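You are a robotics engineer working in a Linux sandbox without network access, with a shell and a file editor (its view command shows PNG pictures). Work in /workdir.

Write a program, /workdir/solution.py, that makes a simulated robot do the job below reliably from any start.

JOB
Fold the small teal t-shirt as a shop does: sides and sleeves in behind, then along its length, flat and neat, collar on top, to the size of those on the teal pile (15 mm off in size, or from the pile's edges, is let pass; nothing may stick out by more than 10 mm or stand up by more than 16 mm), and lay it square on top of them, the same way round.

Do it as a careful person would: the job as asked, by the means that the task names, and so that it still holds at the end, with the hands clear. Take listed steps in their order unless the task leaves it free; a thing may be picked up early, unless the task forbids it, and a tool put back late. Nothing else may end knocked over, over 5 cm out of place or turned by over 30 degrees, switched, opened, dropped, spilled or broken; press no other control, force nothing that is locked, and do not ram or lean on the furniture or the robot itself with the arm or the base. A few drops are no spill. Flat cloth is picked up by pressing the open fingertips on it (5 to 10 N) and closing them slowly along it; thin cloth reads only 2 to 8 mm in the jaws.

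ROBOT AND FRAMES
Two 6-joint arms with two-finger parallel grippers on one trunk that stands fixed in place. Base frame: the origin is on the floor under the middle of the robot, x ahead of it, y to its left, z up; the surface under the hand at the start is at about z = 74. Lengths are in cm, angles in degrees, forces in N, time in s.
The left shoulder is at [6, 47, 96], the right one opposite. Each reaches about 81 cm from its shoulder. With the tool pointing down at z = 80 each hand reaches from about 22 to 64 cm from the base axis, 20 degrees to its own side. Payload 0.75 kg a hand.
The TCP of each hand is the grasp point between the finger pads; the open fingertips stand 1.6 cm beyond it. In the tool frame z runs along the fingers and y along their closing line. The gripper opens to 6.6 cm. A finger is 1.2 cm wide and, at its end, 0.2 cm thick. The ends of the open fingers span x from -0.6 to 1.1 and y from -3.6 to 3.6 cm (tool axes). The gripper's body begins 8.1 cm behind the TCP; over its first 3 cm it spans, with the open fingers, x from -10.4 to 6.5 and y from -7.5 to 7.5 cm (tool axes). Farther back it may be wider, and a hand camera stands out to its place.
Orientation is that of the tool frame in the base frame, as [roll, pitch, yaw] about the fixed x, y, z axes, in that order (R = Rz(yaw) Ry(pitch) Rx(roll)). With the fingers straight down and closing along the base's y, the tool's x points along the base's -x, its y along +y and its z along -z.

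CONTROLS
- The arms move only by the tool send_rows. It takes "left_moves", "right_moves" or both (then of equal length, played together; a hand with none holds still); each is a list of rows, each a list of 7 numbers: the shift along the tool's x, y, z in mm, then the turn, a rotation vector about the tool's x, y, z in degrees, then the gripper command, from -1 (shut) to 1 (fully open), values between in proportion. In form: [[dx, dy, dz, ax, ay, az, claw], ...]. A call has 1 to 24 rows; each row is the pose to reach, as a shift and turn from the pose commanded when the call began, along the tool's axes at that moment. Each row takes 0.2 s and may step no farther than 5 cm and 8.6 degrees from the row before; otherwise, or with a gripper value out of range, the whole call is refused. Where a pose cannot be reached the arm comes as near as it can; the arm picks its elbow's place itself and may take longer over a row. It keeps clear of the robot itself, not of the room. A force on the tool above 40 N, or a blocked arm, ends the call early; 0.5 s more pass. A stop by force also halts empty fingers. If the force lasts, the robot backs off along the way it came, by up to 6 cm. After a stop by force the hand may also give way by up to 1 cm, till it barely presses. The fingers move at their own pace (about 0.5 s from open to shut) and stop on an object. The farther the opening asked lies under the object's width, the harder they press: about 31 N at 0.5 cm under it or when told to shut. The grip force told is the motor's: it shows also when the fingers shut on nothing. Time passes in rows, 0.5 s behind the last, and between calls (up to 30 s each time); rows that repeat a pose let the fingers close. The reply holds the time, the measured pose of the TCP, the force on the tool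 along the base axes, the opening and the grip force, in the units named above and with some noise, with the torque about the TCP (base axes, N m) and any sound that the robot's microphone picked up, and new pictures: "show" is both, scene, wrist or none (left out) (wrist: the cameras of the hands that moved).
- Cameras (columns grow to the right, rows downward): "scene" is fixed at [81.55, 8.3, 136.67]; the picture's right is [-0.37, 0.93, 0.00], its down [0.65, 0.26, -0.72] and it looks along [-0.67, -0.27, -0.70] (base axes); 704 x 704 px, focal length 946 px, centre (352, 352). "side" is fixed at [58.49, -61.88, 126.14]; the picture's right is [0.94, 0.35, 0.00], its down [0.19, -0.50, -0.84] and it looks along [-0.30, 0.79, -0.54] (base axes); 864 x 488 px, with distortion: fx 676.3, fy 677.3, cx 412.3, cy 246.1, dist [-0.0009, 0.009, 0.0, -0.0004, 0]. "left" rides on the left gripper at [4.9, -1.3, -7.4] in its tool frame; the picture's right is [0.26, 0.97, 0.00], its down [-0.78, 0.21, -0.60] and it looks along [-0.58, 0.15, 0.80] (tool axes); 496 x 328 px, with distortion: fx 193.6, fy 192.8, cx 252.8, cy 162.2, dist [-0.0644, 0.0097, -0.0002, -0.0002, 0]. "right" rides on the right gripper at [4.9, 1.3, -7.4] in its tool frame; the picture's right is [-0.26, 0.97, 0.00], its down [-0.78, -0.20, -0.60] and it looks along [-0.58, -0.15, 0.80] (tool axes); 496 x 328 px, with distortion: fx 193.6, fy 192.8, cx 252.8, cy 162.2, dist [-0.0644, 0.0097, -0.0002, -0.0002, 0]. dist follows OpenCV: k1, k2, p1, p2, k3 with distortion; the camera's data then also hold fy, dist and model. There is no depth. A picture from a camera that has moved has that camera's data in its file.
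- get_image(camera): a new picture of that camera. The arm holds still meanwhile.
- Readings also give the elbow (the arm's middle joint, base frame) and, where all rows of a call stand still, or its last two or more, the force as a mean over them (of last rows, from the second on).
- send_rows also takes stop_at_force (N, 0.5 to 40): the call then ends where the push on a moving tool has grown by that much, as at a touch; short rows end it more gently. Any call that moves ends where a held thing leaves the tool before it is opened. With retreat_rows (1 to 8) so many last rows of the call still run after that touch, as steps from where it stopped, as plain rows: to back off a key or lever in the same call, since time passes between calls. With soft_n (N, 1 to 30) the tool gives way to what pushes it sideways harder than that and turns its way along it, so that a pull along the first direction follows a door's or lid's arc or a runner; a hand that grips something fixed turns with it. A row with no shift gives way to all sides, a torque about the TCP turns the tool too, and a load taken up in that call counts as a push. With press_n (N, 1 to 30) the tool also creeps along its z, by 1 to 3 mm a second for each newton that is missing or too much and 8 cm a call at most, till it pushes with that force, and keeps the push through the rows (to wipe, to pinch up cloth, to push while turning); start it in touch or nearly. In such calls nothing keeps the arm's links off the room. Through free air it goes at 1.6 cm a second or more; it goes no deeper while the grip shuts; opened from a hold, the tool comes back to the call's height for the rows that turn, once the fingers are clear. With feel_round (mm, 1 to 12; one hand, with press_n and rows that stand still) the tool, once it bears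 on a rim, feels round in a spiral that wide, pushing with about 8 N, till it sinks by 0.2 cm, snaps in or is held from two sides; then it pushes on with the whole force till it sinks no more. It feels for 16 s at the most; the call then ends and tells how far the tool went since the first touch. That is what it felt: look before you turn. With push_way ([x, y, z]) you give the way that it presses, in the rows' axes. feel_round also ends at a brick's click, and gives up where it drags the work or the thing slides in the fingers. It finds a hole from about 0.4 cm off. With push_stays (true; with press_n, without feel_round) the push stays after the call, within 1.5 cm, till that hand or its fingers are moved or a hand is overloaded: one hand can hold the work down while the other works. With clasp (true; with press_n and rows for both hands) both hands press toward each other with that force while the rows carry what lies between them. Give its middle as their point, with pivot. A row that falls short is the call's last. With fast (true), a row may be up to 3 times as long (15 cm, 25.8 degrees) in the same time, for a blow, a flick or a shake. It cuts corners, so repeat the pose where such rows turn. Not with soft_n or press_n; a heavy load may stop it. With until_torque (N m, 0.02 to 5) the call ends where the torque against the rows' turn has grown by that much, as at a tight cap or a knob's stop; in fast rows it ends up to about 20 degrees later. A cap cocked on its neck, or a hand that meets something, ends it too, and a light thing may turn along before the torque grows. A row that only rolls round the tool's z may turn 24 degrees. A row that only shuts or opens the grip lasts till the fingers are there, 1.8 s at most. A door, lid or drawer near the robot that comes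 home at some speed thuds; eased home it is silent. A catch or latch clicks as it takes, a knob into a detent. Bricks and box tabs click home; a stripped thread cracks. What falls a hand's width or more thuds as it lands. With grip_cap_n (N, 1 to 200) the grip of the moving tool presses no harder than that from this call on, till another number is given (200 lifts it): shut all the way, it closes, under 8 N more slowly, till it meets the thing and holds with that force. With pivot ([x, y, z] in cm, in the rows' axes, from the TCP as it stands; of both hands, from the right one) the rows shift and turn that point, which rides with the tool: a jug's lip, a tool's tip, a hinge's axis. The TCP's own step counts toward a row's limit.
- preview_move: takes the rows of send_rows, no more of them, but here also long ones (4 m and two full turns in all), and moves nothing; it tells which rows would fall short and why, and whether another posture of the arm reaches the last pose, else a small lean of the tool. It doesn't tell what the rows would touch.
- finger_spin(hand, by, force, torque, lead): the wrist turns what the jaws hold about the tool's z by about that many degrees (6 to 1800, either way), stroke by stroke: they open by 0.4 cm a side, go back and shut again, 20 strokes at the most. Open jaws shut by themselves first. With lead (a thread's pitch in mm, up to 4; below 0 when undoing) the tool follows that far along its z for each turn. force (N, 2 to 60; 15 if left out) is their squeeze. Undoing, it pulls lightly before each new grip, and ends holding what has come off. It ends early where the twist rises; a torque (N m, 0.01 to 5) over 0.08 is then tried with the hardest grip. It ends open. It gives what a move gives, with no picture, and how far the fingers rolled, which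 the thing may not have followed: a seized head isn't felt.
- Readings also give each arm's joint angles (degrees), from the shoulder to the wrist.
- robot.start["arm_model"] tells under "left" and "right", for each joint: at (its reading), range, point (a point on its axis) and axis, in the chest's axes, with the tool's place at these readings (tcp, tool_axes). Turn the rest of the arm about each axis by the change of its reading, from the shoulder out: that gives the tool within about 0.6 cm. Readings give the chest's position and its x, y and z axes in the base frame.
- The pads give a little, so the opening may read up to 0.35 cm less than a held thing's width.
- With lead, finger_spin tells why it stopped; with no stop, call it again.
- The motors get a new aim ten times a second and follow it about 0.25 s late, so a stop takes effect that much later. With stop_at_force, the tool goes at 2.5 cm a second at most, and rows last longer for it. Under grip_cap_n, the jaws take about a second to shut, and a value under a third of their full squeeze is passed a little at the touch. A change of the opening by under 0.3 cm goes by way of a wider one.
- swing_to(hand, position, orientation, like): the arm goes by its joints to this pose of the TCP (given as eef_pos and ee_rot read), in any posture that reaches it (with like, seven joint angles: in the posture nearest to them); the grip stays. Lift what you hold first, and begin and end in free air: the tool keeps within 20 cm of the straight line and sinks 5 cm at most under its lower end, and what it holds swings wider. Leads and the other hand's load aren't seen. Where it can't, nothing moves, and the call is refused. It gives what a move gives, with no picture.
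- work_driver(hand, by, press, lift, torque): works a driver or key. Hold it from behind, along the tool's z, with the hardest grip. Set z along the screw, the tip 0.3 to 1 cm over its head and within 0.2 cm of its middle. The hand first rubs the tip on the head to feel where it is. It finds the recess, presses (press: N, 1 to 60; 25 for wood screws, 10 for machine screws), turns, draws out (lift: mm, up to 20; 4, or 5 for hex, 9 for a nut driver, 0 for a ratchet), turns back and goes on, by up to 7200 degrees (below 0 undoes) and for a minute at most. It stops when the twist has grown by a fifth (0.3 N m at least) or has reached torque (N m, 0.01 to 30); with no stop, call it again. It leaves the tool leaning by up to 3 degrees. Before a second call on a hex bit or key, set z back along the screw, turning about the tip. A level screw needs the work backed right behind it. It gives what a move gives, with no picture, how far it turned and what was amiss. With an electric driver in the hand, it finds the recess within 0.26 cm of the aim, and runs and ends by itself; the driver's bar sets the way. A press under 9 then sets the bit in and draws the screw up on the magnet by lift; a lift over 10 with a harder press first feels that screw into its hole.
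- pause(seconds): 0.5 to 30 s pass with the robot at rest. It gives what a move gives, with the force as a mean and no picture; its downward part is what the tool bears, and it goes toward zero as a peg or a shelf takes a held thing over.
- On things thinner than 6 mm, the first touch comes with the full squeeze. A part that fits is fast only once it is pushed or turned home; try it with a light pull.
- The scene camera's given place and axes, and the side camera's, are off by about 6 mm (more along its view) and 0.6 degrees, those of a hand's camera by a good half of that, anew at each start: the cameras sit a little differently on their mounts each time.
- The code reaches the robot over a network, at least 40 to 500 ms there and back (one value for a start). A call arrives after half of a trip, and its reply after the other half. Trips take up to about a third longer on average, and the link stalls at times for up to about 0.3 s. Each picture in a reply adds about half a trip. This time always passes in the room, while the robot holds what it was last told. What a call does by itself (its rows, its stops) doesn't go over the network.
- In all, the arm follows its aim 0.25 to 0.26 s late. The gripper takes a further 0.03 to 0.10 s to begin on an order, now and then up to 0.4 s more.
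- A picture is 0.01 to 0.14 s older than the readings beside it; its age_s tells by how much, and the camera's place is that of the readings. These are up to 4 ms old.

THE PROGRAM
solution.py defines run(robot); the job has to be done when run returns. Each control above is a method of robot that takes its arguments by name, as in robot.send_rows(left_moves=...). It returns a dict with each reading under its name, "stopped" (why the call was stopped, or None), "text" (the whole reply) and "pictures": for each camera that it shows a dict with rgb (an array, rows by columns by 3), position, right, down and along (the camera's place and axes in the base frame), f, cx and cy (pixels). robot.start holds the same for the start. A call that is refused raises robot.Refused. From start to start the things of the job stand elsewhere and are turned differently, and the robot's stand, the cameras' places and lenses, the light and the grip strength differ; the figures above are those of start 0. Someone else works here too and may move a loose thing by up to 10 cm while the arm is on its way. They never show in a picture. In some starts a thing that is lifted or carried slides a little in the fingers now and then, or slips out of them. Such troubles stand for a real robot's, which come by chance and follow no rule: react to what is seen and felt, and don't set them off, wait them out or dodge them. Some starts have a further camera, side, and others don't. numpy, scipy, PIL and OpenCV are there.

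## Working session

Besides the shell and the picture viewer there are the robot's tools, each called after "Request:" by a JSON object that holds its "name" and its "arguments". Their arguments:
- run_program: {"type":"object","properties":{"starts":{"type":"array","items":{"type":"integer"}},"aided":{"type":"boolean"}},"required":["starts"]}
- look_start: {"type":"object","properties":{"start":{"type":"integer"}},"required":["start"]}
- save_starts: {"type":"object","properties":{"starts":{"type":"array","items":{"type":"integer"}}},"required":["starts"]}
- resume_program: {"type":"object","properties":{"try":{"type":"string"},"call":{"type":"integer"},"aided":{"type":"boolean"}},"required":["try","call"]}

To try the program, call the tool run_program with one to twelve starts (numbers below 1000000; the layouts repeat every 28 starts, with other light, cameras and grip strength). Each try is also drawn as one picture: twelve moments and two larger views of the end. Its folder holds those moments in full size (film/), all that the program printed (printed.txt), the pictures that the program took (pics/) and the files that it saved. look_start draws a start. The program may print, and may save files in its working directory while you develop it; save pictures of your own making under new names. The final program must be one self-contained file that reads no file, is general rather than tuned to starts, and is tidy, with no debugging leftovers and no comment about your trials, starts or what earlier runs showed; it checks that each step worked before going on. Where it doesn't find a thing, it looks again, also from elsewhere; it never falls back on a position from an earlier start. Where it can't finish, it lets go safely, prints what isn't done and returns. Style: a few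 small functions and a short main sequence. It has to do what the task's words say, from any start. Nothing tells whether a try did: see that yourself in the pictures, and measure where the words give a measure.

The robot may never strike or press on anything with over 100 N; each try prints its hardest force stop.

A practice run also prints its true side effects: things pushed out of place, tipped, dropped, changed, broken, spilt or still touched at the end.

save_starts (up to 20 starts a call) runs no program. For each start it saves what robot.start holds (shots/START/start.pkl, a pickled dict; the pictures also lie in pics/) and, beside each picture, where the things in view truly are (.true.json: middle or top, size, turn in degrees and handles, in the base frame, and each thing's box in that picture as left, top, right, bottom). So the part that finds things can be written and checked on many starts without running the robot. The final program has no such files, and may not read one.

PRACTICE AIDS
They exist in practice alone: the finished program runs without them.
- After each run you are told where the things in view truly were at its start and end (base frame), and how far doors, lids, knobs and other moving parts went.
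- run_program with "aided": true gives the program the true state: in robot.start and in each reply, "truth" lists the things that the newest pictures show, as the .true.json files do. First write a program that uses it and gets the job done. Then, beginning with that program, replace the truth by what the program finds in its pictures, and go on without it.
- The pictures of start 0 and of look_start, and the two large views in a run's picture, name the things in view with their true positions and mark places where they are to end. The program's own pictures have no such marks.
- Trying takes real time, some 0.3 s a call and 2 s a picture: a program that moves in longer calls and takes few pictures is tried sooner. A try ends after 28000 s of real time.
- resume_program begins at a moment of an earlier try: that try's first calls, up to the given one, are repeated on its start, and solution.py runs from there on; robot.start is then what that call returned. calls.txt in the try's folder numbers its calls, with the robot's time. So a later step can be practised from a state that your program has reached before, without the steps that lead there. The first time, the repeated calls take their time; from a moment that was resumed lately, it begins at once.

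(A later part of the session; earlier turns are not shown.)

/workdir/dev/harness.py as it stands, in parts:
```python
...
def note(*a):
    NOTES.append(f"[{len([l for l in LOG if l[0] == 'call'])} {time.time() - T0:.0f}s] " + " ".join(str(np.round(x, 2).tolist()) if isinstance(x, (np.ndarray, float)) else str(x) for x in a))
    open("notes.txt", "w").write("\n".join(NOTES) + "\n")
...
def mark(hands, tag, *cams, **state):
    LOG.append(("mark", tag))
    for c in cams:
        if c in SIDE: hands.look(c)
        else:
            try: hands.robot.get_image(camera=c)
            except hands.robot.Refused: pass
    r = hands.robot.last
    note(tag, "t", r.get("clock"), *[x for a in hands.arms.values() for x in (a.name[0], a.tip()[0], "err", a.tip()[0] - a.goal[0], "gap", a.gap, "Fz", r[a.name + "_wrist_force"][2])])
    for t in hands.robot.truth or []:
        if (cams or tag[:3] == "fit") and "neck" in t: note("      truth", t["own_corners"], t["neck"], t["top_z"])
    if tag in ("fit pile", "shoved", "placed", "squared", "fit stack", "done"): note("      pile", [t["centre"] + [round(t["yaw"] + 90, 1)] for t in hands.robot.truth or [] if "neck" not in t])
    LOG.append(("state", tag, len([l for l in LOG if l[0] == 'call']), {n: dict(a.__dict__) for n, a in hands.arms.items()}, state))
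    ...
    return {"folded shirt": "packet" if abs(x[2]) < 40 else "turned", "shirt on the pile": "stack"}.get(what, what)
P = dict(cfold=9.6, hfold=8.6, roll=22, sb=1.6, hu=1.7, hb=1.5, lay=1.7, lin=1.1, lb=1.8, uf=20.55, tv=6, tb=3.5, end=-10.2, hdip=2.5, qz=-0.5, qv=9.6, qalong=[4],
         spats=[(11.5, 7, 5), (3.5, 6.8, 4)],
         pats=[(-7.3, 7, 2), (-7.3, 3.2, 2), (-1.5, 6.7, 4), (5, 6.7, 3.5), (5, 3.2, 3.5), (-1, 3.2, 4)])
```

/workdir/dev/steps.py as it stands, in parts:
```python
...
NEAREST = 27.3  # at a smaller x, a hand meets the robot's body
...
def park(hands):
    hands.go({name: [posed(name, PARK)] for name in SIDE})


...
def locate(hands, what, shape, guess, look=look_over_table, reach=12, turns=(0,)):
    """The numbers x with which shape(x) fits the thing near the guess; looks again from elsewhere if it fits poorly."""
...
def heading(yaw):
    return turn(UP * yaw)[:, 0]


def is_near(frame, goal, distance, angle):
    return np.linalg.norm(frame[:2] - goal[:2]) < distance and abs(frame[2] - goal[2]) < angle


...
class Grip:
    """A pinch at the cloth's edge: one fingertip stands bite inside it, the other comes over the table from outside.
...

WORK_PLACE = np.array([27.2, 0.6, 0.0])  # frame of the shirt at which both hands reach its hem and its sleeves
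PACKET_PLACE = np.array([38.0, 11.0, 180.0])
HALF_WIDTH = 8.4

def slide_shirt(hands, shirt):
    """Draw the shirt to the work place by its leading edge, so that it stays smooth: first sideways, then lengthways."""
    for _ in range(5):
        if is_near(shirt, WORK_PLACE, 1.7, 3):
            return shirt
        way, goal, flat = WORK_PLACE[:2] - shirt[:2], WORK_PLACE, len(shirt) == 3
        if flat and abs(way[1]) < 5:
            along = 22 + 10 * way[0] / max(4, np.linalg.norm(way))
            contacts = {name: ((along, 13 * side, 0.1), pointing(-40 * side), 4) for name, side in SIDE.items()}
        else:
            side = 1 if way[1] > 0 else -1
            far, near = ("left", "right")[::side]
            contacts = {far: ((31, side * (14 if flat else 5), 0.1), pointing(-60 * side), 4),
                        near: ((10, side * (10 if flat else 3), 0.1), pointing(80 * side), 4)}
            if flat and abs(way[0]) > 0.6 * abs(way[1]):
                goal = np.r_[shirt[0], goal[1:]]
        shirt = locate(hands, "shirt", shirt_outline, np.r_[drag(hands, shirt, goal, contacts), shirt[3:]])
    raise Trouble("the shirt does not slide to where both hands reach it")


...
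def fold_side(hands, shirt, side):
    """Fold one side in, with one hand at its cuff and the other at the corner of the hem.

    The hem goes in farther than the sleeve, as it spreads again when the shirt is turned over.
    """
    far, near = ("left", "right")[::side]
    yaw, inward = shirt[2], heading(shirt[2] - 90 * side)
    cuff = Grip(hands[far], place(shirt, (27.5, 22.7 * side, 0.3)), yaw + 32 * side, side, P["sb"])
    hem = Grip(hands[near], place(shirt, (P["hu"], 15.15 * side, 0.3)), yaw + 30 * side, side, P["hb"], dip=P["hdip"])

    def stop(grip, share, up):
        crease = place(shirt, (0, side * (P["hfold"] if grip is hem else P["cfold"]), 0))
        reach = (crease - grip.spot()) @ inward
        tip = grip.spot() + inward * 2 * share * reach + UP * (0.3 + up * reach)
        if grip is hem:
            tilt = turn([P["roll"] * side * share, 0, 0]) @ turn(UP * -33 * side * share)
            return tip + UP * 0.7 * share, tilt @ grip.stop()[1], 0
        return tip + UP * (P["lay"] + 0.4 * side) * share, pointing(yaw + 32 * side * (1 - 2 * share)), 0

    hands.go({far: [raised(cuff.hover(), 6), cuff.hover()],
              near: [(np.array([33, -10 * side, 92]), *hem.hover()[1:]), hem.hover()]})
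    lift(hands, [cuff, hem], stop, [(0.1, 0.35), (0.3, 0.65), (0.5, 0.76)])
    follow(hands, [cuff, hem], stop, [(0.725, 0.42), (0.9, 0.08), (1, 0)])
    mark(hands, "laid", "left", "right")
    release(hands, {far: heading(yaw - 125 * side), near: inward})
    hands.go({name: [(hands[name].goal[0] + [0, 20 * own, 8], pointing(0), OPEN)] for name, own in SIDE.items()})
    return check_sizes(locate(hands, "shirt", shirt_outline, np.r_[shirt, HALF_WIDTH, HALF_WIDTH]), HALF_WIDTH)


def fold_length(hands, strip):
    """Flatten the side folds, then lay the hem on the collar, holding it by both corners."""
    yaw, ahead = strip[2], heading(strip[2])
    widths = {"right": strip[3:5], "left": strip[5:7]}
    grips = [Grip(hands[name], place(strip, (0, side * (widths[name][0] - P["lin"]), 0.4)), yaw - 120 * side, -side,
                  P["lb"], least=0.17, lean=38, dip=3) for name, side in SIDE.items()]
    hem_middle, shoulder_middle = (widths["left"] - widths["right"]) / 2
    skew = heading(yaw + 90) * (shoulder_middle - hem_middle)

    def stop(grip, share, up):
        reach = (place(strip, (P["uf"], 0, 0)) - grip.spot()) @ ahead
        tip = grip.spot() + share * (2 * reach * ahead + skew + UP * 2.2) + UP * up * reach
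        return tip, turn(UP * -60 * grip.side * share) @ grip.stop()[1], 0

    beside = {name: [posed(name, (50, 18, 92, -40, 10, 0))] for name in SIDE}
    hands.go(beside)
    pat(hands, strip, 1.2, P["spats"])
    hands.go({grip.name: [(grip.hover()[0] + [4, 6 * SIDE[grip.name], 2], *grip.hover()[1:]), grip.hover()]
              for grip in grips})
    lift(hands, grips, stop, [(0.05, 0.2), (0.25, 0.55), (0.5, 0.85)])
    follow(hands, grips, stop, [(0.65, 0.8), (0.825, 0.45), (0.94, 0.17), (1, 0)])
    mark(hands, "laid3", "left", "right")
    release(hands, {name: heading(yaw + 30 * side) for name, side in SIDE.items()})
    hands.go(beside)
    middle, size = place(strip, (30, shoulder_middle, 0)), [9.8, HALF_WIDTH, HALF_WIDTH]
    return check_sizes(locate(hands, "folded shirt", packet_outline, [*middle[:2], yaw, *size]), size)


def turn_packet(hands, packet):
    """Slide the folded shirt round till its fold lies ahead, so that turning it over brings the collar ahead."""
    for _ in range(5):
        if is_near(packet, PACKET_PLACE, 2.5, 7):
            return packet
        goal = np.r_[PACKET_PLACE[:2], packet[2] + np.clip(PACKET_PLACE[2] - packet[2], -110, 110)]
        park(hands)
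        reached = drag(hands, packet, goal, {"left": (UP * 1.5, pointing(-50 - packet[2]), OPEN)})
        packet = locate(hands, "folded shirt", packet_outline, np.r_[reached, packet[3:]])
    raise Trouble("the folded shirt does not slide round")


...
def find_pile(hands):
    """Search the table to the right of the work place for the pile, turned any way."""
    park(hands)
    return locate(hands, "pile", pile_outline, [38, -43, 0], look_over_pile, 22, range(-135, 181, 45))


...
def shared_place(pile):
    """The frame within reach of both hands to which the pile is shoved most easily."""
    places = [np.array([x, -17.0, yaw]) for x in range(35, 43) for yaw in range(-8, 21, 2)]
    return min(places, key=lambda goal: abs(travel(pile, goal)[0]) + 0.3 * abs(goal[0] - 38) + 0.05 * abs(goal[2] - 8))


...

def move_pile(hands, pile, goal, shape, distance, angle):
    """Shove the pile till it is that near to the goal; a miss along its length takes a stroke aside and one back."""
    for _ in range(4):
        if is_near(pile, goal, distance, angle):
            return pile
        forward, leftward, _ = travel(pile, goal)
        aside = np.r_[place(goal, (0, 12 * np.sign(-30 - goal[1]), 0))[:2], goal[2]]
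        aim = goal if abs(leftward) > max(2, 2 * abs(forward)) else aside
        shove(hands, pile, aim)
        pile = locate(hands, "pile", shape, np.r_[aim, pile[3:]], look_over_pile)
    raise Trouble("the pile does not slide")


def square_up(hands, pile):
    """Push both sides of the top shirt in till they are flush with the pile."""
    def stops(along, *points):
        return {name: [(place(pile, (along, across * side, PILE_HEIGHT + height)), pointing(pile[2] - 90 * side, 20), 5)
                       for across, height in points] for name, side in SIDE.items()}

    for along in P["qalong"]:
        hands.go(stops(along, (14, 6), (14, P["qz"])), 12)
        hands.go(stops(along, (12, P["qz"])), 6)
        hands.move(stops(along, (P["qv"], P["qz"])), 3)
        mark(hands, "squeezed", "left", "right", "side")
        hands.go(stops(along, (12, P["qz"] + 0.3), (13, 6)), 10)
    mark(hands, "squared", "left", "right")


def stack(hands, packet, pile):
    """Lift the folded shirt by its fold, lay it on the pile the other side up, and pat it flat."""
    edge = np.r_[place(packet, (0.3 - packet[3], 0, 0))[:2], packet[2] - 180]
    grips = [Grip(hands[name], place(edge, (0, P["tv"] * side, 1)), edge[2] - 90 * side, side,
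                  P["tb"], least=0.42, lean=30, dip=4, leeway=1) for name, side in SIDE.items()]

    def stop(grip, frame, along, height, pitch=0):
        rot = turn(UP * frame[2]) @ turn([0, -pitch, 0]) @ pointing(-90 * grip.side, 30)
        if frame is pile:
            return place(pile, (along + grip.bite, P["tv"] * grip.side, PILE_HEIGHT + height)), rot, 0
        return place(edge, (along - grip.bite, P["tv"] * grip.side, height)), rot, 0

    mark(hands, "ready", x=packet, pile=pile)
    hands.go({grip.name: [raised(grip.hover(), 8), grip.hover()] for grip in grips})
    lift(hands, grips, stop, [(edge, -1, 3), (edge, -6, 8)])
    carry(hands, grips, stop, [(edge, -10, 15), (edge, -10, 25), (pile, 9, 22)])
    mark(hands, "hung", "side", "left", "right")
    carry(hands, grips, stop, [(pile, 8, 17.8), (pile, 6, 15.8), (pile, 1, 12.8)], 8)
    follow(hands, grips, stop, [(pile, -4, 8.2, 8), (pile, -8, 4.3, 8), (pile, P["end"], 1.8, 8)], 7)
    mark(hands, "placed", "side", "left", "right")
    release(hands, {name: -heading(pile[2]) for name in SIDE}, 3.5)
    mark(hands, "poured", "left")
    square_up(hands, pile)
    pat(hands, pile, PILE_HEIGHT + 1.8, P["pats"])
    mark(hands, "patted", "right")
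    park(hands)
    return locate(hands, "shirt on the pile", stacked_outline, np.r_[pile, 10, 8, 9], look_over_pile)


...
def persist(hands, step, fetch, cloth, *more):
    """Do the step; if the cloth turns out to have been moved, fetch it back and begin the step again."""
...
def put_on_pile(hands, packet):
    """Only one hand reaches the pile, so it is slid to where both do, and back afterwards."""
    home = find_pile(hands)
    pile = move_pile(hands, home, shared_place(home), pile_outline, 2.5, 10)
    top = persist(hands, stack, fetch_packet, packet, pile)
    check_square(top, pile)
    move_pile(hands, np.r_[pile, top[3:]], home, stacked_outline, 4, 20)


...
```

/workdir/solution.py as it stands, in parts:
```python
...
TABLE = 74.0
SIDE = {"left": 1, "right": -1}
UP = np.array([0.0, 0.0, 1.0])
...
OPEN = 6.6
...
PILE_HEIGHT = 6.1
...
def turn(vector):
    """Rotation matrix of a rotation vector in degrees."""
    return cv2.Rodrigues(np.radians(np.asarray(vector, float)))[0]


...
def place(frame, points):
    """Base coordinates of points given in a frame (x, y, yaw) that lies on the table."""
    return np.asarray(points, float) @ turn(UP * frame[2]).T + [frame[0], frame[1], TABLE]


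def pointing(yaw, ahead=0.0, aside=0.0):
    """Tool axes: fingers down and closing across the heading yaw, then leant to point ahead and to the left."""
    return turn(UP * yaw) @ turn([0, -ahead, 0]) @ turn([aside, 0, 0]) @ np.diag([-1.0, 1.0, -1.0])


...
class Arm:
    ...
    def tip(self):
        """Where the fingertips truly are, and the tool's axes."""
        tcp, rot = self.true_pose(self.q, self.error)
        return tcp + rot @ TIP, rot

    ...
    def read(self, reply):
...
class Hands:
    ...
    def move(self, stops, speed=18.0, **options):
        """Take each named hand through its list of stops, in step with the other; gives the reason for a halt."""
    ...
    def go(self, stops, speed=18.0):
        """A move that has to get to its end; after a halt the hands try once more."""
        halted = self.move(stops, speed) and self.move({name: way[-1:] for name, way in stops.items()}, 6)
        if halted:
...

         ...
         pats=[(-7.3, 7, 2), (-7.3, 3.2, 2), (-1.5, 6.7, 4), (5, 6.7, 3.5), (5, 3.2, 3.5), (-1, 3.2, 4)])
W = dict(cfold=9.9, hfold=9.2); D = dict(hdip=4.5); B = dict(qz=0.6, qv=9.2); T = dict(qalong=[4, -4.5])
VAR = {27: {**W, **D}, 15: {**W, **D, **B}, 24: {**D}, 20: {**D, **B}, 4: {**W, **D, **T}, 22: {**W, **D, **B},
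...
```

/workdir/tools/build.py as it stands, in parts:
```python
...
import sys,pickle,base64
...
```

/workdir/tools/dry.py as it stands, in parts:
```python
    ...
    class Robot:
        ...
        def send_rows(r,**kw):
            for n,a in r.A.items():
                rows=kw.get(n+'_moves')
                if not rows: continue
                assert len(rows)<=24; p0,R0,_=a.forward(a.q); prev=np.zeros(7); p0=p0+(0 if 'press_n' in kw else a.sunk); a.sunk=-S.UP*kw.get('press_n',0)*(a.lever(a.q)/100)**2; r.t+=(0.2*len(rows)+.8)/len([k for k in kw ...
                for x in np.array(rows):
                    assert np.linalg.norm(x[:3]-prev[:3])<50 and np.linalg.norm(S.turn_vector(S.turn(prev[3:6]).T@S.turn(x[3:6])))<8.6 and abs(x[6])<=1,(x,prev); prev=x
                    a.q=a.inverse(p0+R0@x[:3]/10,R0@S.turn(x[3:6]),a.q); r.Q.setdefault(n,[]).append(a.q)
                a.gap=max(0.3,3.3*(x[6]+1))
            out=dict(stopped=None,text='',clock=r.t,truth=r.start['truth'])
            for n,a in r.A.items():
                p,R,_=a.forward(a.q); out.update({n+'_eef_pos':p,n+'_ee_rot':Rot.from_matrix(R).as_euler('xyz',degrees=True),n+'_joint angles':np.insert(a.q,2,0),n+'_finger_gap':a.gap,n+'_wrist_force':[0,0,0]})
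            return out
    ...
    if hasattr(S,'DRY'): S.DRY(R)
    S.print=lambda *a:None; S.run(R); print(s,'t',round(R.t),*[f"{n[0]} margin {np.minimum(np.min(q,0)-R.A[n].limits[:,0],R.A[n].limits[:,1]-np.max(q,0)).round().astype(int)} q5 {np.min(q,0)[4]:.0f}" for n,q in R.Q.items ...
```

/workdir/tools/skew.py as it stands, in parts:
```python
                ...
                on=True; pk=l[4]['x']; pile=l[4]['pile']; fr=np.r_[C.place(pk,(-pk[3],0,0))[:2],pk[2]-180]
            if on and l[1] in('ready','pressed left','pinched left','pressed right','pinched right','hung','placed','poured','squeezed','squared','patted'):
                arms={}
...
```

```bash
cd /workdir && cp dev/steps.py dev/old/steps22.py && python - <<'E'
import re
s=open('dev/steps.py').read()
def rep(a,b,n=1):
    global s
    assert s.count(a)==n,(a,s.count(a)); s=s.replace(a,b)
i=s.index('def square_up'); j=s.index('def stack(')
s=s[:i]+s[j:]
rep("    square_up(hands, pile)\n","")
rep("np.array([27.2, 0.6, 0.0])","np.array([27.6, 0.6, 0.0])")
rep("is_near(shirt, WORK_PLACE, 1.7, 3)","is_near(shirt, WORK_PLACE, 1.9, 3.5)")
rep('''    hem = Grip(hands[near], place(shirt, (P["hu"], 15.15 * side, 0.3)), yaw''','''    from_hem = max(P["hu"], NEAREST + 0.6 - place(shirt, (0, 15.15 * side, 0))[0])
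    hem = Grip(hands[near], place(shirt, (from_hem, 15.15 * side, 0.3)), yaw''')
rep("(shoulder_middle - hem_middle)\n","(shoulder_middle - hem_middle + P[\"lv\"])\n")
rep("HALF_WIDTH = 8.4","HALF_WIDTH = 8.6")
open('dev/steps.py','w').write(s)
h=open('dev/harness.py').read()
h=h.replace('cfold=9.6, hfold=8.6','cfold=9.9, hfold=9.2').replace('hb=1.5','hb=1.75').replace('end=-10.2, hdip=2.5, qz=-0.5, qv=9.6, qalong=[4],','end=-10, hdip=4.5, lv=0.35,')
h=h.replace('"squared", "fit stack"','"nudged", "fit stack"')
open('dev/harness.py','w').write(h)
E
sed -i "s/'squeezed','squared','patted')/'nudging','nudged','patted')/g" tools/skew.py
cat > dev/v23.py <<'E'
def nudge(hands, pile, kind, way):
    H = PILE_HEIGHT
    if kind[0] == "2": cs = {n: ((5, 5 * s), pointing(pile[2] - 90 * s, 42), 4) for n, s in SIDE.items()}; pw = (-UP @ pointing(0, 42)).tolist()
    elif kind[0] == "c": cs = {"right": ((7.3, 0), pointing(pile[2]), 5)}; pw = [0, 0, 1]
    else: cs = {"right": ((3.5, 0), pointing(pile[2]), OPEN)}; pw = [0, 0, 1]
    def st(n, t, z):
        (u, v), rot, o = cs[n]; R = turn(UP * t * way * 3.5)
        return place(pile, R @ [u + 10, v, z] - [10, 0, 0]), R @ rot, o
    hands.go({n: [st(n, 0, H + 9), st(n, 0, H + 5), st(n, 0, H + 1.8)] for n in cs}, 12)
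    hands.move({n: [(*hands[n].tip(), cs[n][2])] * 7 for n in cs}, press_n=1.5 if kind[1] == "l" else 3, push_way=pw)
    z = {n: hands[n].tip()[0][2] - TABLE for n in cs}
    note("pressed at", [round(v - H, 2) for v in z.values()])
    if kind[1] == "p": hands.move({n: [st(n, 1, z[n])] * 2 for n in cs}, 3, press_n=3, push_way=pw)
    elif kind[1] == "l": hands.move({n: [st(n, 1, z[n])] * 2 for n in cs}, 3, press_n=1, push_way=pw)
    else: hands.move({n: [st(n, 0, z[n] + 0.35)] * 2 + [st(n, 1, z[n] + 0.35)] * 2 for n in cs}, 3)
    note("nudge", kind, way)
    mark(hands, "nudging", "right")
    hands.go({n: [st(n, 1, H + 3), st(n, 1, H + 9)] for n in cs}, 10)
    mark(hands, "nudged", "right")
    park(hands)
def put_on_pile(hands, packet):
    home = find_pile(hands)
    pile = move_pile(hands, home, shared_place(home), pile_outline, 2.5, 10)
    top = persist(hands, stack, fetch_packet, packet, pile)
    t = [x for x in hands.robot.truth if "neck" in x][0]
    way = -2 * np.sign((np.array(t["neck"]) - place(pile, (0, 0, 0))) @ heading(pile[2] + 90))
    for i, kind in enumerate(P["kinds"]):
        nudge(hands, pile, kind, way * (-1) ** i)
        locate(hands, "shirt on the pile", stacked_outline, np.r_[pile, 10, 8, 9], look_over_pile)
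K = [["1p", "2u"], ["1u", "2p"], ["2p", "1l"], ["2u", "cp"], ["cp", "1u"], ["1l", "cu"]]
VAR = {s: dict(kinds=K[i % 6], tv=6.5 if i % 4 < 2 else 6) for i, s in enumerate([11, 27, 19, 6, 1, 2, 5, 14, 16, 17, 21, 26])}
E
python tools/build.py v23 && (python tools/dry.py 11 27 19 6 1 2 > /tmp/d1.txt & python tools/dry.py 5 14 16 17 21 26 > /tmp/d2.txt; wait; cat /tmp/d1.txt /tmp/d2.txt); cp solution.py /tmp/keep.py; echo "WORK_PLACE[0] = 28.8" >> solution.py; python tools/dry.py 5; cp /tmp/keep.py solution.py
```

```text
11 t 506 l margin [99  0 34 78 14 41] q5 23 r margin [98  0 28 76 14 10] q5 14 [315 13s]       pile [[29.6, -37.3, 79.1 
27 t 531 l margin [100   0  34  77  14  39] q5 26 r margin [98  0 28 76 14 13] q5 14 [327 13s]       pile [[32.7, -47.5, 79.1 
19 t 528 l margin [100   0  34  77  14  40] q5 26 r margin [98  0 28 76 14 10] q5 14 [326 13s]       pile [[30.1, -37.5, 79.1 
6 t 509 l margin [99  0 34 79 14 41] q5 19 r margin [99  0 28 76 14 14] q5 7 [316 13s]       pile [[31.0, -42.5, 79.1 
1 t 506 l margin [99  0 34 78 14 41] q5 23 r margin [98  0 30 78 14 19] q5 15 [316 15s]       pile [[34.5, -43.9, 79.1 
2 t 507 l margin [99  0 34 78 14 41] q5 23 r margin [98  0 28 76 14 17] q5 14 [316 17s]       pile [[33.1, -36.4, 79.1 
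5 t 504 l margin [99  0 34 78 14 41] q5 18 r margin [98  0 34 78 14 36] q5 17 [315 13s]       pile [[44.8, -35.6, 79.1 
14 t 505 l margin [99  0 34 79 14 41] q5 20 r margin [99  0 31 80 14 10] q5 9 [315 13s]       pile [[32.7, -37.7, 79.1 
16 t 505 l margin [99  0 34 78 14 40] q5 15 r margin [98  0 34 77 14 33] q5 18 [316 13s]       pile [[43.1, -39.7, 79.1 
17 t 531 l margin [100   0  34  77  14  40] q5 26 r margin [98  0 32 78 14 22] q5 14 [327 15s]       pile [[35.9, -47.8, 79.1 
21 t 504 l margin [99  0 33 78 14 40] q5 19 r margin [98  0 34 77 14 14] q5 18 [316 16s]       pile [[36.7, -40.5, 79.1 
26 t 504 l margin [99  0 34 78 14 41] q5 23 r margin [98  0 28 76 14 18] q5 14 [315 18s]       pile [[36.0, -37.2, 79.1 
5 t 195 l margin [100   0  34  82  14  41] q5 21 r margin [99  0 34 81 14 41] q5 13 [131 9s]       truth [[24.9, -12.8, 74.2 
```

```bash
cd /workdir && sed -i 's/S.print=lambda \*a:None/S.print=lambda *a:print("   PRINT",*a)/; s/r.Q.setdefault(n,\[\]).append(a.q)/r.Q.setdefault(n,[]).append(a.q); r.W.setdefault(n,[]).append(getattr(S,"NOTES",0) and [x for x in S.NOTES if "    " not in x[:20]][-1][:26])/; s/r.Q={};/r.Q={}; r.W={};/; s/q5 {np.min(q,0)\[4\]:.0f}/q5 {np.min(q,0)[4]:.0f} {R.W[n][np.argmin(q,0)[4]]} q2 {R.W[n][np.argmin(q,0)[1]]}/; s/,S.NOTES\[-2\]\[:40\].*$/)/' tools/dry.py; python tools/dry.py 6 14; for x in 28.0 28.4 28.8; do cp /tmp/keep.py solution.py; echo "WORK_PLACE[0] = $x" >> solution.py; python tools/dry.py 5; done; cp /tmp/keep.py solution.py
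```

```text
6 t 509 l margin [99  0 34 79 14 41] q5 19 [131 7s] laid3 t 195.4 l [ q2 [0 0s] {'cfold': 9.9, 'hfo r margin [99  0 28 76 14 14] q5 7 [131 7s] laid3 t 195.4 l [ q2 [171 9s] fit pile t 278.2 
14 t 505 l margin [99  0 34 79 14 41] q5 20 [131 7s] laid3 t 195.2 l [ q2 [0 0s] {'cfold': 9.9, 'hfo r margin [99  0 31 80 14 10] q5 9 [131 7s] laid3 t 195.2 l [ q2 [171 9s] fit pile t 277.6 
5 t 505 l margin [100   0  34  79  14  41] q5 18 [248 12s] poured t 397.4 l q2 [0 0s] {'cfold': 9.9, 'hfo r margin [98  0 34 78 14 36] q5 14 [131 8s] laid3 t 194.6 l [ q2 [163 9s] ov pile t 263.4 l
   PRINT Not done: folding the shirt and laying it on the pile; the right hand cannot reach [71. -7. 77.].
5 t 201 l margin [100   0  34  80  14  41] q5 20 [131 10s] laid3 t 194.8 l  q2 [0 0s] {'cfold': 9.9, 'hfo r margin [99  0 34 80 14 41] q5 11 [131 10s] laid3 t 194.8 l  q2 [0 0s] {'cfold': 9.9, 'hfo
   PRINT Not done: folding the shirt and laying it on the pile; the right hand cannot reach [70. -7. 77.].
5 t 195 l margin [100   0  34  82  14  41] q5 21 [127 8s] pinched right t 1 q2 [0 0s] {'cfold': 9.9, 'hfo r margin [99  0 34 81 14 41] q5 13 [127 8s] pinched right t 1 q2 [0 0s] {'cfold': 9.9, 'hfo
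```

```bash
cd /workdir && python - <<'E'
s=open('dev/steps.py').read()
def rep(a,b,n=1):
    global s
    assert s.count(a)==n,(a,s.count(a)); s=s.replace(a,b)
rep('''def is_near(frame, goal, distance, angle):
    return np.linalg.norm(frame[:2] - goal[:2]) < distance and abs(frame[2] - goal[2]) < angle''','''def is_near(frame, goal, leeway):
    return np.all(np.abs(frame[:3] - goal) < leeway)''')
rep("np.array([27.6, 0.6, 0.0])","np.array([26.9, 0.6, 0.0])")
rep('''    for _ in range(5):
        if is_near(shirt, WORK_PLACE, 1.9, 3.5):
            return shirt
        way, goal, flat = WORK_PLACE[:2] - shirt[:2], WORK_PLACE, len(shirt) == 3
''','''    for attempt in range(6):
        if is_near(shirt, WORK_PLACE, np.array([1.0, 1.6, 3.0]) * (1 + 0.12 * attempt)):
            return shirt
        goal = WORK_PLACE + [0.6, 0, 0]  # pressing fingertips give way a little toward the robot
        way, flat = goal[:2] - shirt[:2], len(shirt) == 3
''')
rep("is_near(packet, PACKET_PLACE, 2.5, 7)","is_near(packet, PACKET_PLACE, (2, 2, 7))")
rep("def move_pile(hands, pile, goal, shape, distance, angle):","def move_pile(hands, pile, goal, shape, leeway):")
rep("till it is that near to the goal","till it is near the goal")
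rep("is_near(pile, goal, distance, angle)","is_near(pile, goal, leeway)")
rep("pile_outline, 2.5, 10)","pile_outline, (2.2, 2.2, 10))")
rep("stacked_outline, 4, 20)","stacked_outline, (3.5, 2.5, 20))")
open('dev/steps.py','w').write(s)
E
sed -i 's/pile_outline, 2.5, 10)/pile_outline, (2.2, 2.2, 10))/' dev/v23.py; python tools/build.py v23; python tools/dry.py 6 27 | cut -c1-100
```

```text
6 t 526 l margin [99  0 34 78 14 40] q5 24 [141 9s] laid3 t 214.0 l [ q2 [0 0s] {'cfold': 9.9, 'hfo 
27 t 531 l margin [100   0  34  76  14  39] q5 27 [142 9s] laid3 t 218.8 l [ q2 [0 0s] {'cfold': 9.9
```

Request:
{"name": "run_program", "arguments": {"starts": [375,419,439,454,477,506,537,574,604,633,665,698], "aided": true}}

```text
start 375: the program ran to its end; ended at 574 s after 317 calls; force stops 0; side effects: tee pile was pushed out of place; picture: runs/023_start375/film.png
truly, at the start (base frame, cm): small teal t-shirt middle [40.7, 2.9, 74.2], its own corners (two of the hem, then the upper outer ends) [[20.6, -12.6, 74.2], [19.8, 17.5, 74.2], [50.2, 26.2, 74.3], [51.3, -19.9, 74.3]], the middle of its top edge [58.7, 3.4, 74.2], 100% lying open; folded teal t-shirt middle [29.6, -37.3, 79.1], turned -96.0 degrees; folded teal t-shirt middle [29.0, -37.3, 77.0], turned -94.0 degrees; folded teal t-shirt middle [29.6, -37.9, 75.0], turned -97.0 degrees
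truly, at the end (base frame, cm): small teal t-shirt middle [33.6, -17.3, 81.1], its own corners (two of the hem, then the upper outer ends) [[43.1, -15.4, 80.7], [40.3, -26.0, 80.4], [38.0, -15.7, 80.9], [35.8, -19.5, 81.0]], the middle of its top edge [43.6, -17.7, 80.3], 30% lying open; folded teal t-shirt middle [34.9, -17.1, 79.1], turned -98.0 degrees; folded teal t-shirt middle [34.3, -17.1, 77.0], turned -97.0 degrees; folded teal t-shirt middle [34.8, -17.3, 75.0], turned -98.0 degrees

start 419: the program ran to its end; ended at 496 s after 281 calls; force stops 0; side effects: tee pile was pushed out of place; picture: runs/023_start419/film.png
truly, at the start (base frame, cm): small teal t-shirt middle [39.9, -12.0, 74.2], its own corners (two of the hem, then the upper outer ends) [[19.9, -27.8, 74.2], [18.9, 2.4, 74.3], [49.2, 11.4, 74.3], [50.8, -34.6, 74.3]], the middle of its top edge [57.9, -11.4, 74.2], 100% lying open; folded teal t-shirt middle [32.7, -47.5, 79.1], turned -72.0 degrees; folded teal t-shirt middle [32.0, -47.3, 77.0], turned -71.0 degrees; folded teal t-shirt middle [32.8, -47.6, 75.0], turned -74.0 degrees
truly, at the end (base frame, cm): small teal t-shirt middle [33.6, -16.8, 81.1], its own corners (two of the hem, then the upper outer ends) [[44.0, -10.8, 80.8], [42.8, -22.9, 80.7], [36.9, -12.8, 80.9], [37.6, -19.5, 81.2]], the middle of its top edge [42.9, -17.1, 80.7], 29% lying open; folded teal t-shirt middle [34.2, -16.7, 79.1], turned -93.0 degrees; folded teal t-shirt middle [33.8, -16.6, 77.0], turned -92.0 degrees; folded teal t-shirt middle [34.2, -16.7, 75.0], turned -93.0 degrees

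start 439: the program ran to its end; ended at 528 s after 324 calls; force stops 0; side effects: tee pile was pushed out of place; picture: runs/023_start439/film.png
truly, at the start (base frame, cm): small teal t-shirt middle [39.9, -7.0, 74.2], its own corners (two of the hem, then the upper outer ends) [[19.9, -22.8, 74.2], [18.9, 7.4, 74.3], [49.2, 16.4, 74.3], [50.8, -29.6, 74.3]], the middle of its top edge [57.9, -6.4, 74.2], 100% lying open; folded teal t-shirt middle [30.1, -37.5, 79.1], turned -89.0 degrees; folded teal t-shirt middle [29.5, -37.4, 77.0], turned -88.0 degrees; folded teal t-shirt middle [30.2, -38.0, 75.0], turned -90.0 degrees
truly, at the end (base frame, cm): small teal t-shirt middle [33.0, -17.0, 81.2], its own corners (two of the hem, then the upper outer ends) [[42.6, -10.7, 80.6], [39.6, -24.7, 80.6], [37.6, -15.0, 80.6], [37.6, -19.4, 81.7]], the middle of its top edge [43.2, -17.5, 80.3], 30% lying open; folded teal t-shirt middle [34.1, -17.1, 79.1], turned -97.0 degrees; folded teal t-shirt middle [33.5, -17.0, 77.0], turned -95.0 degrees; folded teal t-shirt middle [34.0, -17.1, 75.0], turned -96.0 degrees

start 454: the program ran to its end; ended at 512 s after 288 calls; force stops 0; side effects: tee pile was pushed out of place; picture: runs/023_start454/film.png
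truly, at the start (base frame, cm): small teal t-shirt middle [40.3, -1.3, 74.2], its own corners (two of the hem, then the upper outer ends) [[18.9, -15.1, 74.2], [20.7, 15.0, 74.2], [51.8, 21.0, 74.3], [49.0, -24.9, 74.3]], the middle of its top edge [58.3, -2.4, 74.2], 100% lying open; folded teal t-shirt middle [31.0, -42.5, 79.1], turned -91.0 degrees; folded teal t-shirt middle [30.5, -42.5, 77.0], turned -89.0 degrees; folded teal t-shirt middle [31.1, -43.1, 75.0], turned -92.0 degrees
truly, at the end (base frame, cm): small teal t-shirt middle [33.4, -16.7, 81.2], its own corners (two of the hem, then the upper outer ends) [[42.7, -12.0, 81.1], [42.0, -21.9, 80.7], [37.5, -13.7, 81.3], [36.7, -20.3, 81.8]], the middle of its top edge [42.5, -16.6, 80.4], 28% lying open; folded teal t-shirt middle [34.3, -16.9, 79.1], turned -97.0 degrees; folded teal t-shirt middle [33.8, -16.8, 77.0], turned -96.0 degrees; folded teal t-shirt middle [34.2, -17.0, 75.0], turned -97.0 degrees

start 477: the program ran to its end; ended at 526 s after 285 calls; force stops 0; side effects: tee pile was pushed out of place; picture: runs/023_start477/film.png
truly, at the start (base frame, cm): small teal t-shirt middle [42.5, -3.0, 74.2], its own corners (two of the hem, then the upper outer ends) [[22.7, -18.9, 74.2], [21.3, 11.2, 74.3], [51.6, 20.5, 74.3], [53.6, -25.5, 74.3]], the middle of its top edge [60.5, -2.2, 74.2], 100% lying open; folded teal t-shirt middle [34.5, -43.9, 79.1], turned -87.0 degrees; folded teal t-shirt middle [33.9, -43.7, 77.0], turned -86.0 degrees; folded teal t-shirt middle [34.6, -44.4, 75.0], turned -89.0 degrees
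truly, at the end (base frame, cm): small teal t-shirt middle [34.3, -17.5, 81.2], its own corners (two of the hem, then the upper outer ends) [[44.0, -11.0, 80.5], [40.1, -24.9, 80.8], [37.3, -15.9, 80.6], [37.8, -20.8, 81.0]], the middle of its top edge [44.6, -19.4, 80.3], 31% lying open; folded teal t-shirt middle [35.0, -17.1, 79.1], turned -96.0 degrees; folded teal t-shirt middle [34.5, -16.9, 77.0], turned -94.0 degrees; folded teal t-shirt middle [34.9, -17.0, 75.0], turned -96.0 degrees

start 506: the program ran to its end; ended at 517 s after 320 calls; force stops 0; side effects: tee pile was pushed out of place; picture: runs/023_start506/film.png
truly, at the start (base frame, cm): small teal t-shirt middle [44.9, -7.0, 74.2], its own corners (two of the hem, then the upper outer ends) [[24.9, -22.8, 74.2], [23.9, 7.4, 74.3], [54.2, 16.4, 74.3], [55.8, -29.6, 74.3]], the middle of its top edge [62.9, -6.4, 74.2], 100% lying open; folded teal t-shirt middle [33.1, -36.4, 79.1], turned -89.0 degrees; folded teal t-shirt middle [32.6, -36.3, 77.0], turned -88.0 degrees; folded teal t-shirt middle [33.2, -36.9, 75.0], turned -91.0 degrees
truly, at the end (base frame, cm): small teal t-shirt middle [33.2, -17.3, 81.1], its own corners (two of the hem, then the upper outer ends) [[41.4, -11.0, 80.5], [41.0, -24.6, 80.6], [37.8, -15.4, 80.6], [35.8, -21.6, 81.9]], the middle of its top edge [43.5, -19.1, 80.3], 31% lying open; folded teal t-shirt middle [34.8, -16.8, 79.1], turned -94.0 degrees; folded teal t-shirt middle [34.3, -16.7, 77.0], turned -93.0 degrees; folded teal t-shirt middle [34.7, -16.8, 75.0], turned -95.0 degrees

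start 537: the program ran to its end; ended at 563 s after 285 calls; force stops 0; side effects: tee pile was pushed out of place; picture: runs/023_start537/film.png
truly, at the start (base frame, cm): small teal t-shirt middle [44.9, 3.0, 74.2], its own corners (two of the hem, then the upper outer ends) [[24.9, -12.8, 74.2], [23.9, 17.4, 74.3], [54.2, 26.4, 74.3], [55.8, -19.6, 74.3]], the middle of its top edge [62.9, 3.6, 74.2], 100% lying open; folded teal t-shirt middle [44.8, -35.6, 79.1], turned -100.0 degrees; folded teal t-shirt middle [44.1, -35.5, 77.0], turned -99.0 degrees
truly, at the end (base frame, cm): small teal t-shirt middle [41.4, -17.4, 81.1], its own corners (two of the hem, then the upper outer ends) [[48.9, -8.3, 80.9], [52.4, -21.9, 80.3], [44.8, -13.4, 80.9], [46.6, -17.3, 81.0]], the middle of its top edge [49.8, -13.8, 80.6], 30% lying open; folded teal t-shirt middle [41.6, -17.3, 79.1], turned -68.0 degrees; folded teal t-shirt middle [40.9, -17.3, 77.0], turned -67.0 degrees; folded teal t-shirt middle [41.4, -17.1, 75.0], turned -68.0 degrees

start 574: the program ran to its end; ended at 571 s after 287 calls; force stops 0; side effects: tee pile was pushed out of place; picture: runs/023_start574/film.png
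truly, at the start (base frame, cm): small teal t-shirt middle [40.9, 4.0, 74.2], its own corners (two of the hem, then the upper outer ends) [[19.5, -9.8, 74.2], [21.4, 20.3, 74.2], [52.4, 26.3, 74.3], [49.5, -19.6, 74.3]], the middle of its top edge [58.9, 2.8, 74.2], 100% lying open; folded teal t-shirt middle [32.7, -37.7, 79.1], turned -110.0 degrees; folded teal t-shirt middle [31.8, -37.5, 77.0], turned -109.0 degrees; folded teal t-shirt middle [32.2, -38.2, 75.0], turned -111.0 degrees
truly, at the end (base frame, cm): small teal t-shirt middle [34.5, -17.1, 81.0], its own corners (two of the hem, then the upper outer ends) [[43.1, -8.2, 80.8], [43.0, -23.6, 80.6], [37.2, -13.9, 80.6], [39.6, -19.7, 81.2]], the middle of its top edge [44.4, -15.6, 80.3], 31% lying open; folded teal t-shirt middle [35.7, -16.7, 79.1], turned -86.0 degrees; folded teal t-shirt middle [35.2, -16.4, 77.0], turned -85.0 degrees; folded teal t-shirt middle [35.7, -16.6, 75.0], turned -86.0 degrees

start 604: the program ran to its end; ended at 485 s after 295 calls; force stops 0; side effects: tee pile was pushed out of place; picture: runs/023_start604/film.png
truly, at the start (base frame, cm): small teal t-shirt middle [39.3, 1.5, 74.2], its own corners (two of the hem, then the upper outer ends) [[19.3, -14.2, 74.2], [18.3, 15.9, 74.3], [48.7, 24.8, 74.3], [50.1, -21.2, 74.3]], the middle of its top edge [57.3, 2.1, 74.2], 100% lying open; folded teal t-shirt middle [43.1, -39.7, 79.1], turned -85.0 degrees; folded teal t-shirt middle [42.5, -39.4, 77.0], turned -84.0 degrees; folded teal t-shirt middle [43.2, -40.0, 75.0], turned -87.0 degrees
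truly, at the end (base frame, cm): small teal t-shirt middle [37.5, -18.1, 81.1], its own corners (two of the hem, then the upper outer ends) [[44.6, -10.4, 80.7], [47.3, -22.2, 80.5], [41.1, -14.1, 80.8], [42.3, -19.6, 81.1]], the middle of its top edge [46.5, -13.6, 80.3], 31% lying open; folded teal t-shirt middle [38.2, -17.8, 79.1], turned -73.0 degrees; folded teal t-shirt middle [37.6, -17.5, 77.0], turned -71.0 degrees; folded teal t-shirt middle [38.0, -17.4, 75.0], turned -71.0 degrees

start 633: the program ran to its end; ended at 483 s after 299 calls; force stops 0; side effects: tee pile was pushed out of place; gift tee is still touched; picture: runs/023_start633/film.png
truly, at the start (base frame, cm): small teal t-shirt middle [39.6, -6.1, 74.2], its own corners (two of the hem, then the upper outer ends) [[19.5, -21.6, 74.2], [18.7, 8.5, 74.3], [49.1, 17.2, 74.3], [50.2, -28.9, 74.3]], the middle of its top edge [57.6, -5.6, 74.2], 100% lying open; folded teal t-shirt middle [35.9, -47.8, 79.1], turned -86.0 degrees; folded teal t-shirt middle [35.3, -47.5, 77.0], turned -84.0 degrees; folded teal t-shirt middle [36.0, -48.1, 75.0], turned -87.0 degrees
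truly, at the end (base frame, cm): small teal t-shirt middle [36.4, -23.4, 84.8], its own corners (two of the hem, then the upper outer ends) [[44.0, -16.4, 81.4], [41.4, -27.9, 75.1], [44.1, -21.8, 80.3], [36.4, -21.4, 83.5]], the middle of its top edge [39.7, -25.3, 92.2], 21% lying open; folded teal t-shirt middle [36.3, -17.4, 79.1], turned -101.0 degrees; folded teal t-shirt middle [35.6, -17.2, 77.0], turned -100.0 degrees; folded teal t-shirt middle [36.1, -17.3, 75.0], turned -101.0 degrees

start 665: the program ran to its end; ended at 517 s after 297 calls; force stops 0; side effects: tee pile was pushed out of place; picture: runs/023_start665/film.png
truly, at the start (base frame, cm): small teal t-shirt middle [39.9, -2.0, 74.2], its own corners (two of the hem, then the upper outer ends) [[19.9, -17.8, 74.2], [18.9, 12.4, 74.3], [49.2, 21.4, 74.3], [50.8, -24.6, 74.3]], the middle of its top edge [57.9, -1.4, 74.2], 100% lying open; folded teal t-shirt middle [36.7, -40.5, 79.1], turned -118.0 degrees; folded teal t-shirt middle [35.8, -40.3, 77.0], turned -117.0 degrees; folded teal t-shirt middle [36.0, -41.0, 75.0], turned -119.0 degrees
truly, at the end (base frame, cm): small teal t-shirt middle [37.3, -18.0, 81.1], its own corners (two of the hem, then the upper outer ends) [[44.7, -7.9, 80.4], [48.2, -22.6, 80.6], [41.6, -14.6, 80.7], [40.9, -19.8, 81.0]], the middle of its top edge [46.2, -15.6, 80.6], 30% lying open; folded teal t-shirt middle [38.0, -17.7, 79.1], turned -74.0 degrees; folded teal t-shirt middle [37.3, -17.4, 77.0], turned -72.0 degrees; folded teal t-shirt middle [37.8, -17.4, 75.0], turned -73.0 degrees

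start 698: the program ran to its end; ended at 482 s after 301 calls; force stops 0; side effects: tee pile was pushed out of place; gift tee is still touched; picture: runs/023_start698/film.png
truly, at the start (base frame, cm): small teal t-shirt middle [44.9, -2.0, 74.2], its own corners (two of the hem, then the upper outer ends) [[24.9, -17.8, 74.2], [23.9, 12.4, 74.3], [54.2, 21.4, 74.3], [55.8, -24.6, 74.3]], the middle of its top edge [62.9, -1.4, 74.2], 100% lying open; folded teal t-shirt middle [36.0, -37.2, 79.1], turned -73.0 degrees; folded teal t-shirt middle [35.4, -37.0, 77.0], turned -72.0 degrees; folded teal t-shirt middle [36.2, -37.3, 75.0], turned -75.0 degrees
truly, at the end (base frame, cm): small teal t-shirt middle [38.3, -29.2, 85.9], its own corners (two of the hem, then the upper outer ends) [[36.3, -13.9, 81.5], [46.6, -32.1, 74.2], [44.7, -33.7, 81.9], [36.9, -21.1, 83.8]], the middle of its top edge [40.9, -33.7, 96.3], 21% lying open; folded teal t-shirt middle [34.4, -17.0, 79.1], turned -96.0 degrees; folded teal t-shirt middle [33.8, -16.9, 77.0], turned -94.0 degrees; folded teal t-shirt middle [34.3, -17.2, 75.0], turned -96.0 degrees
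```

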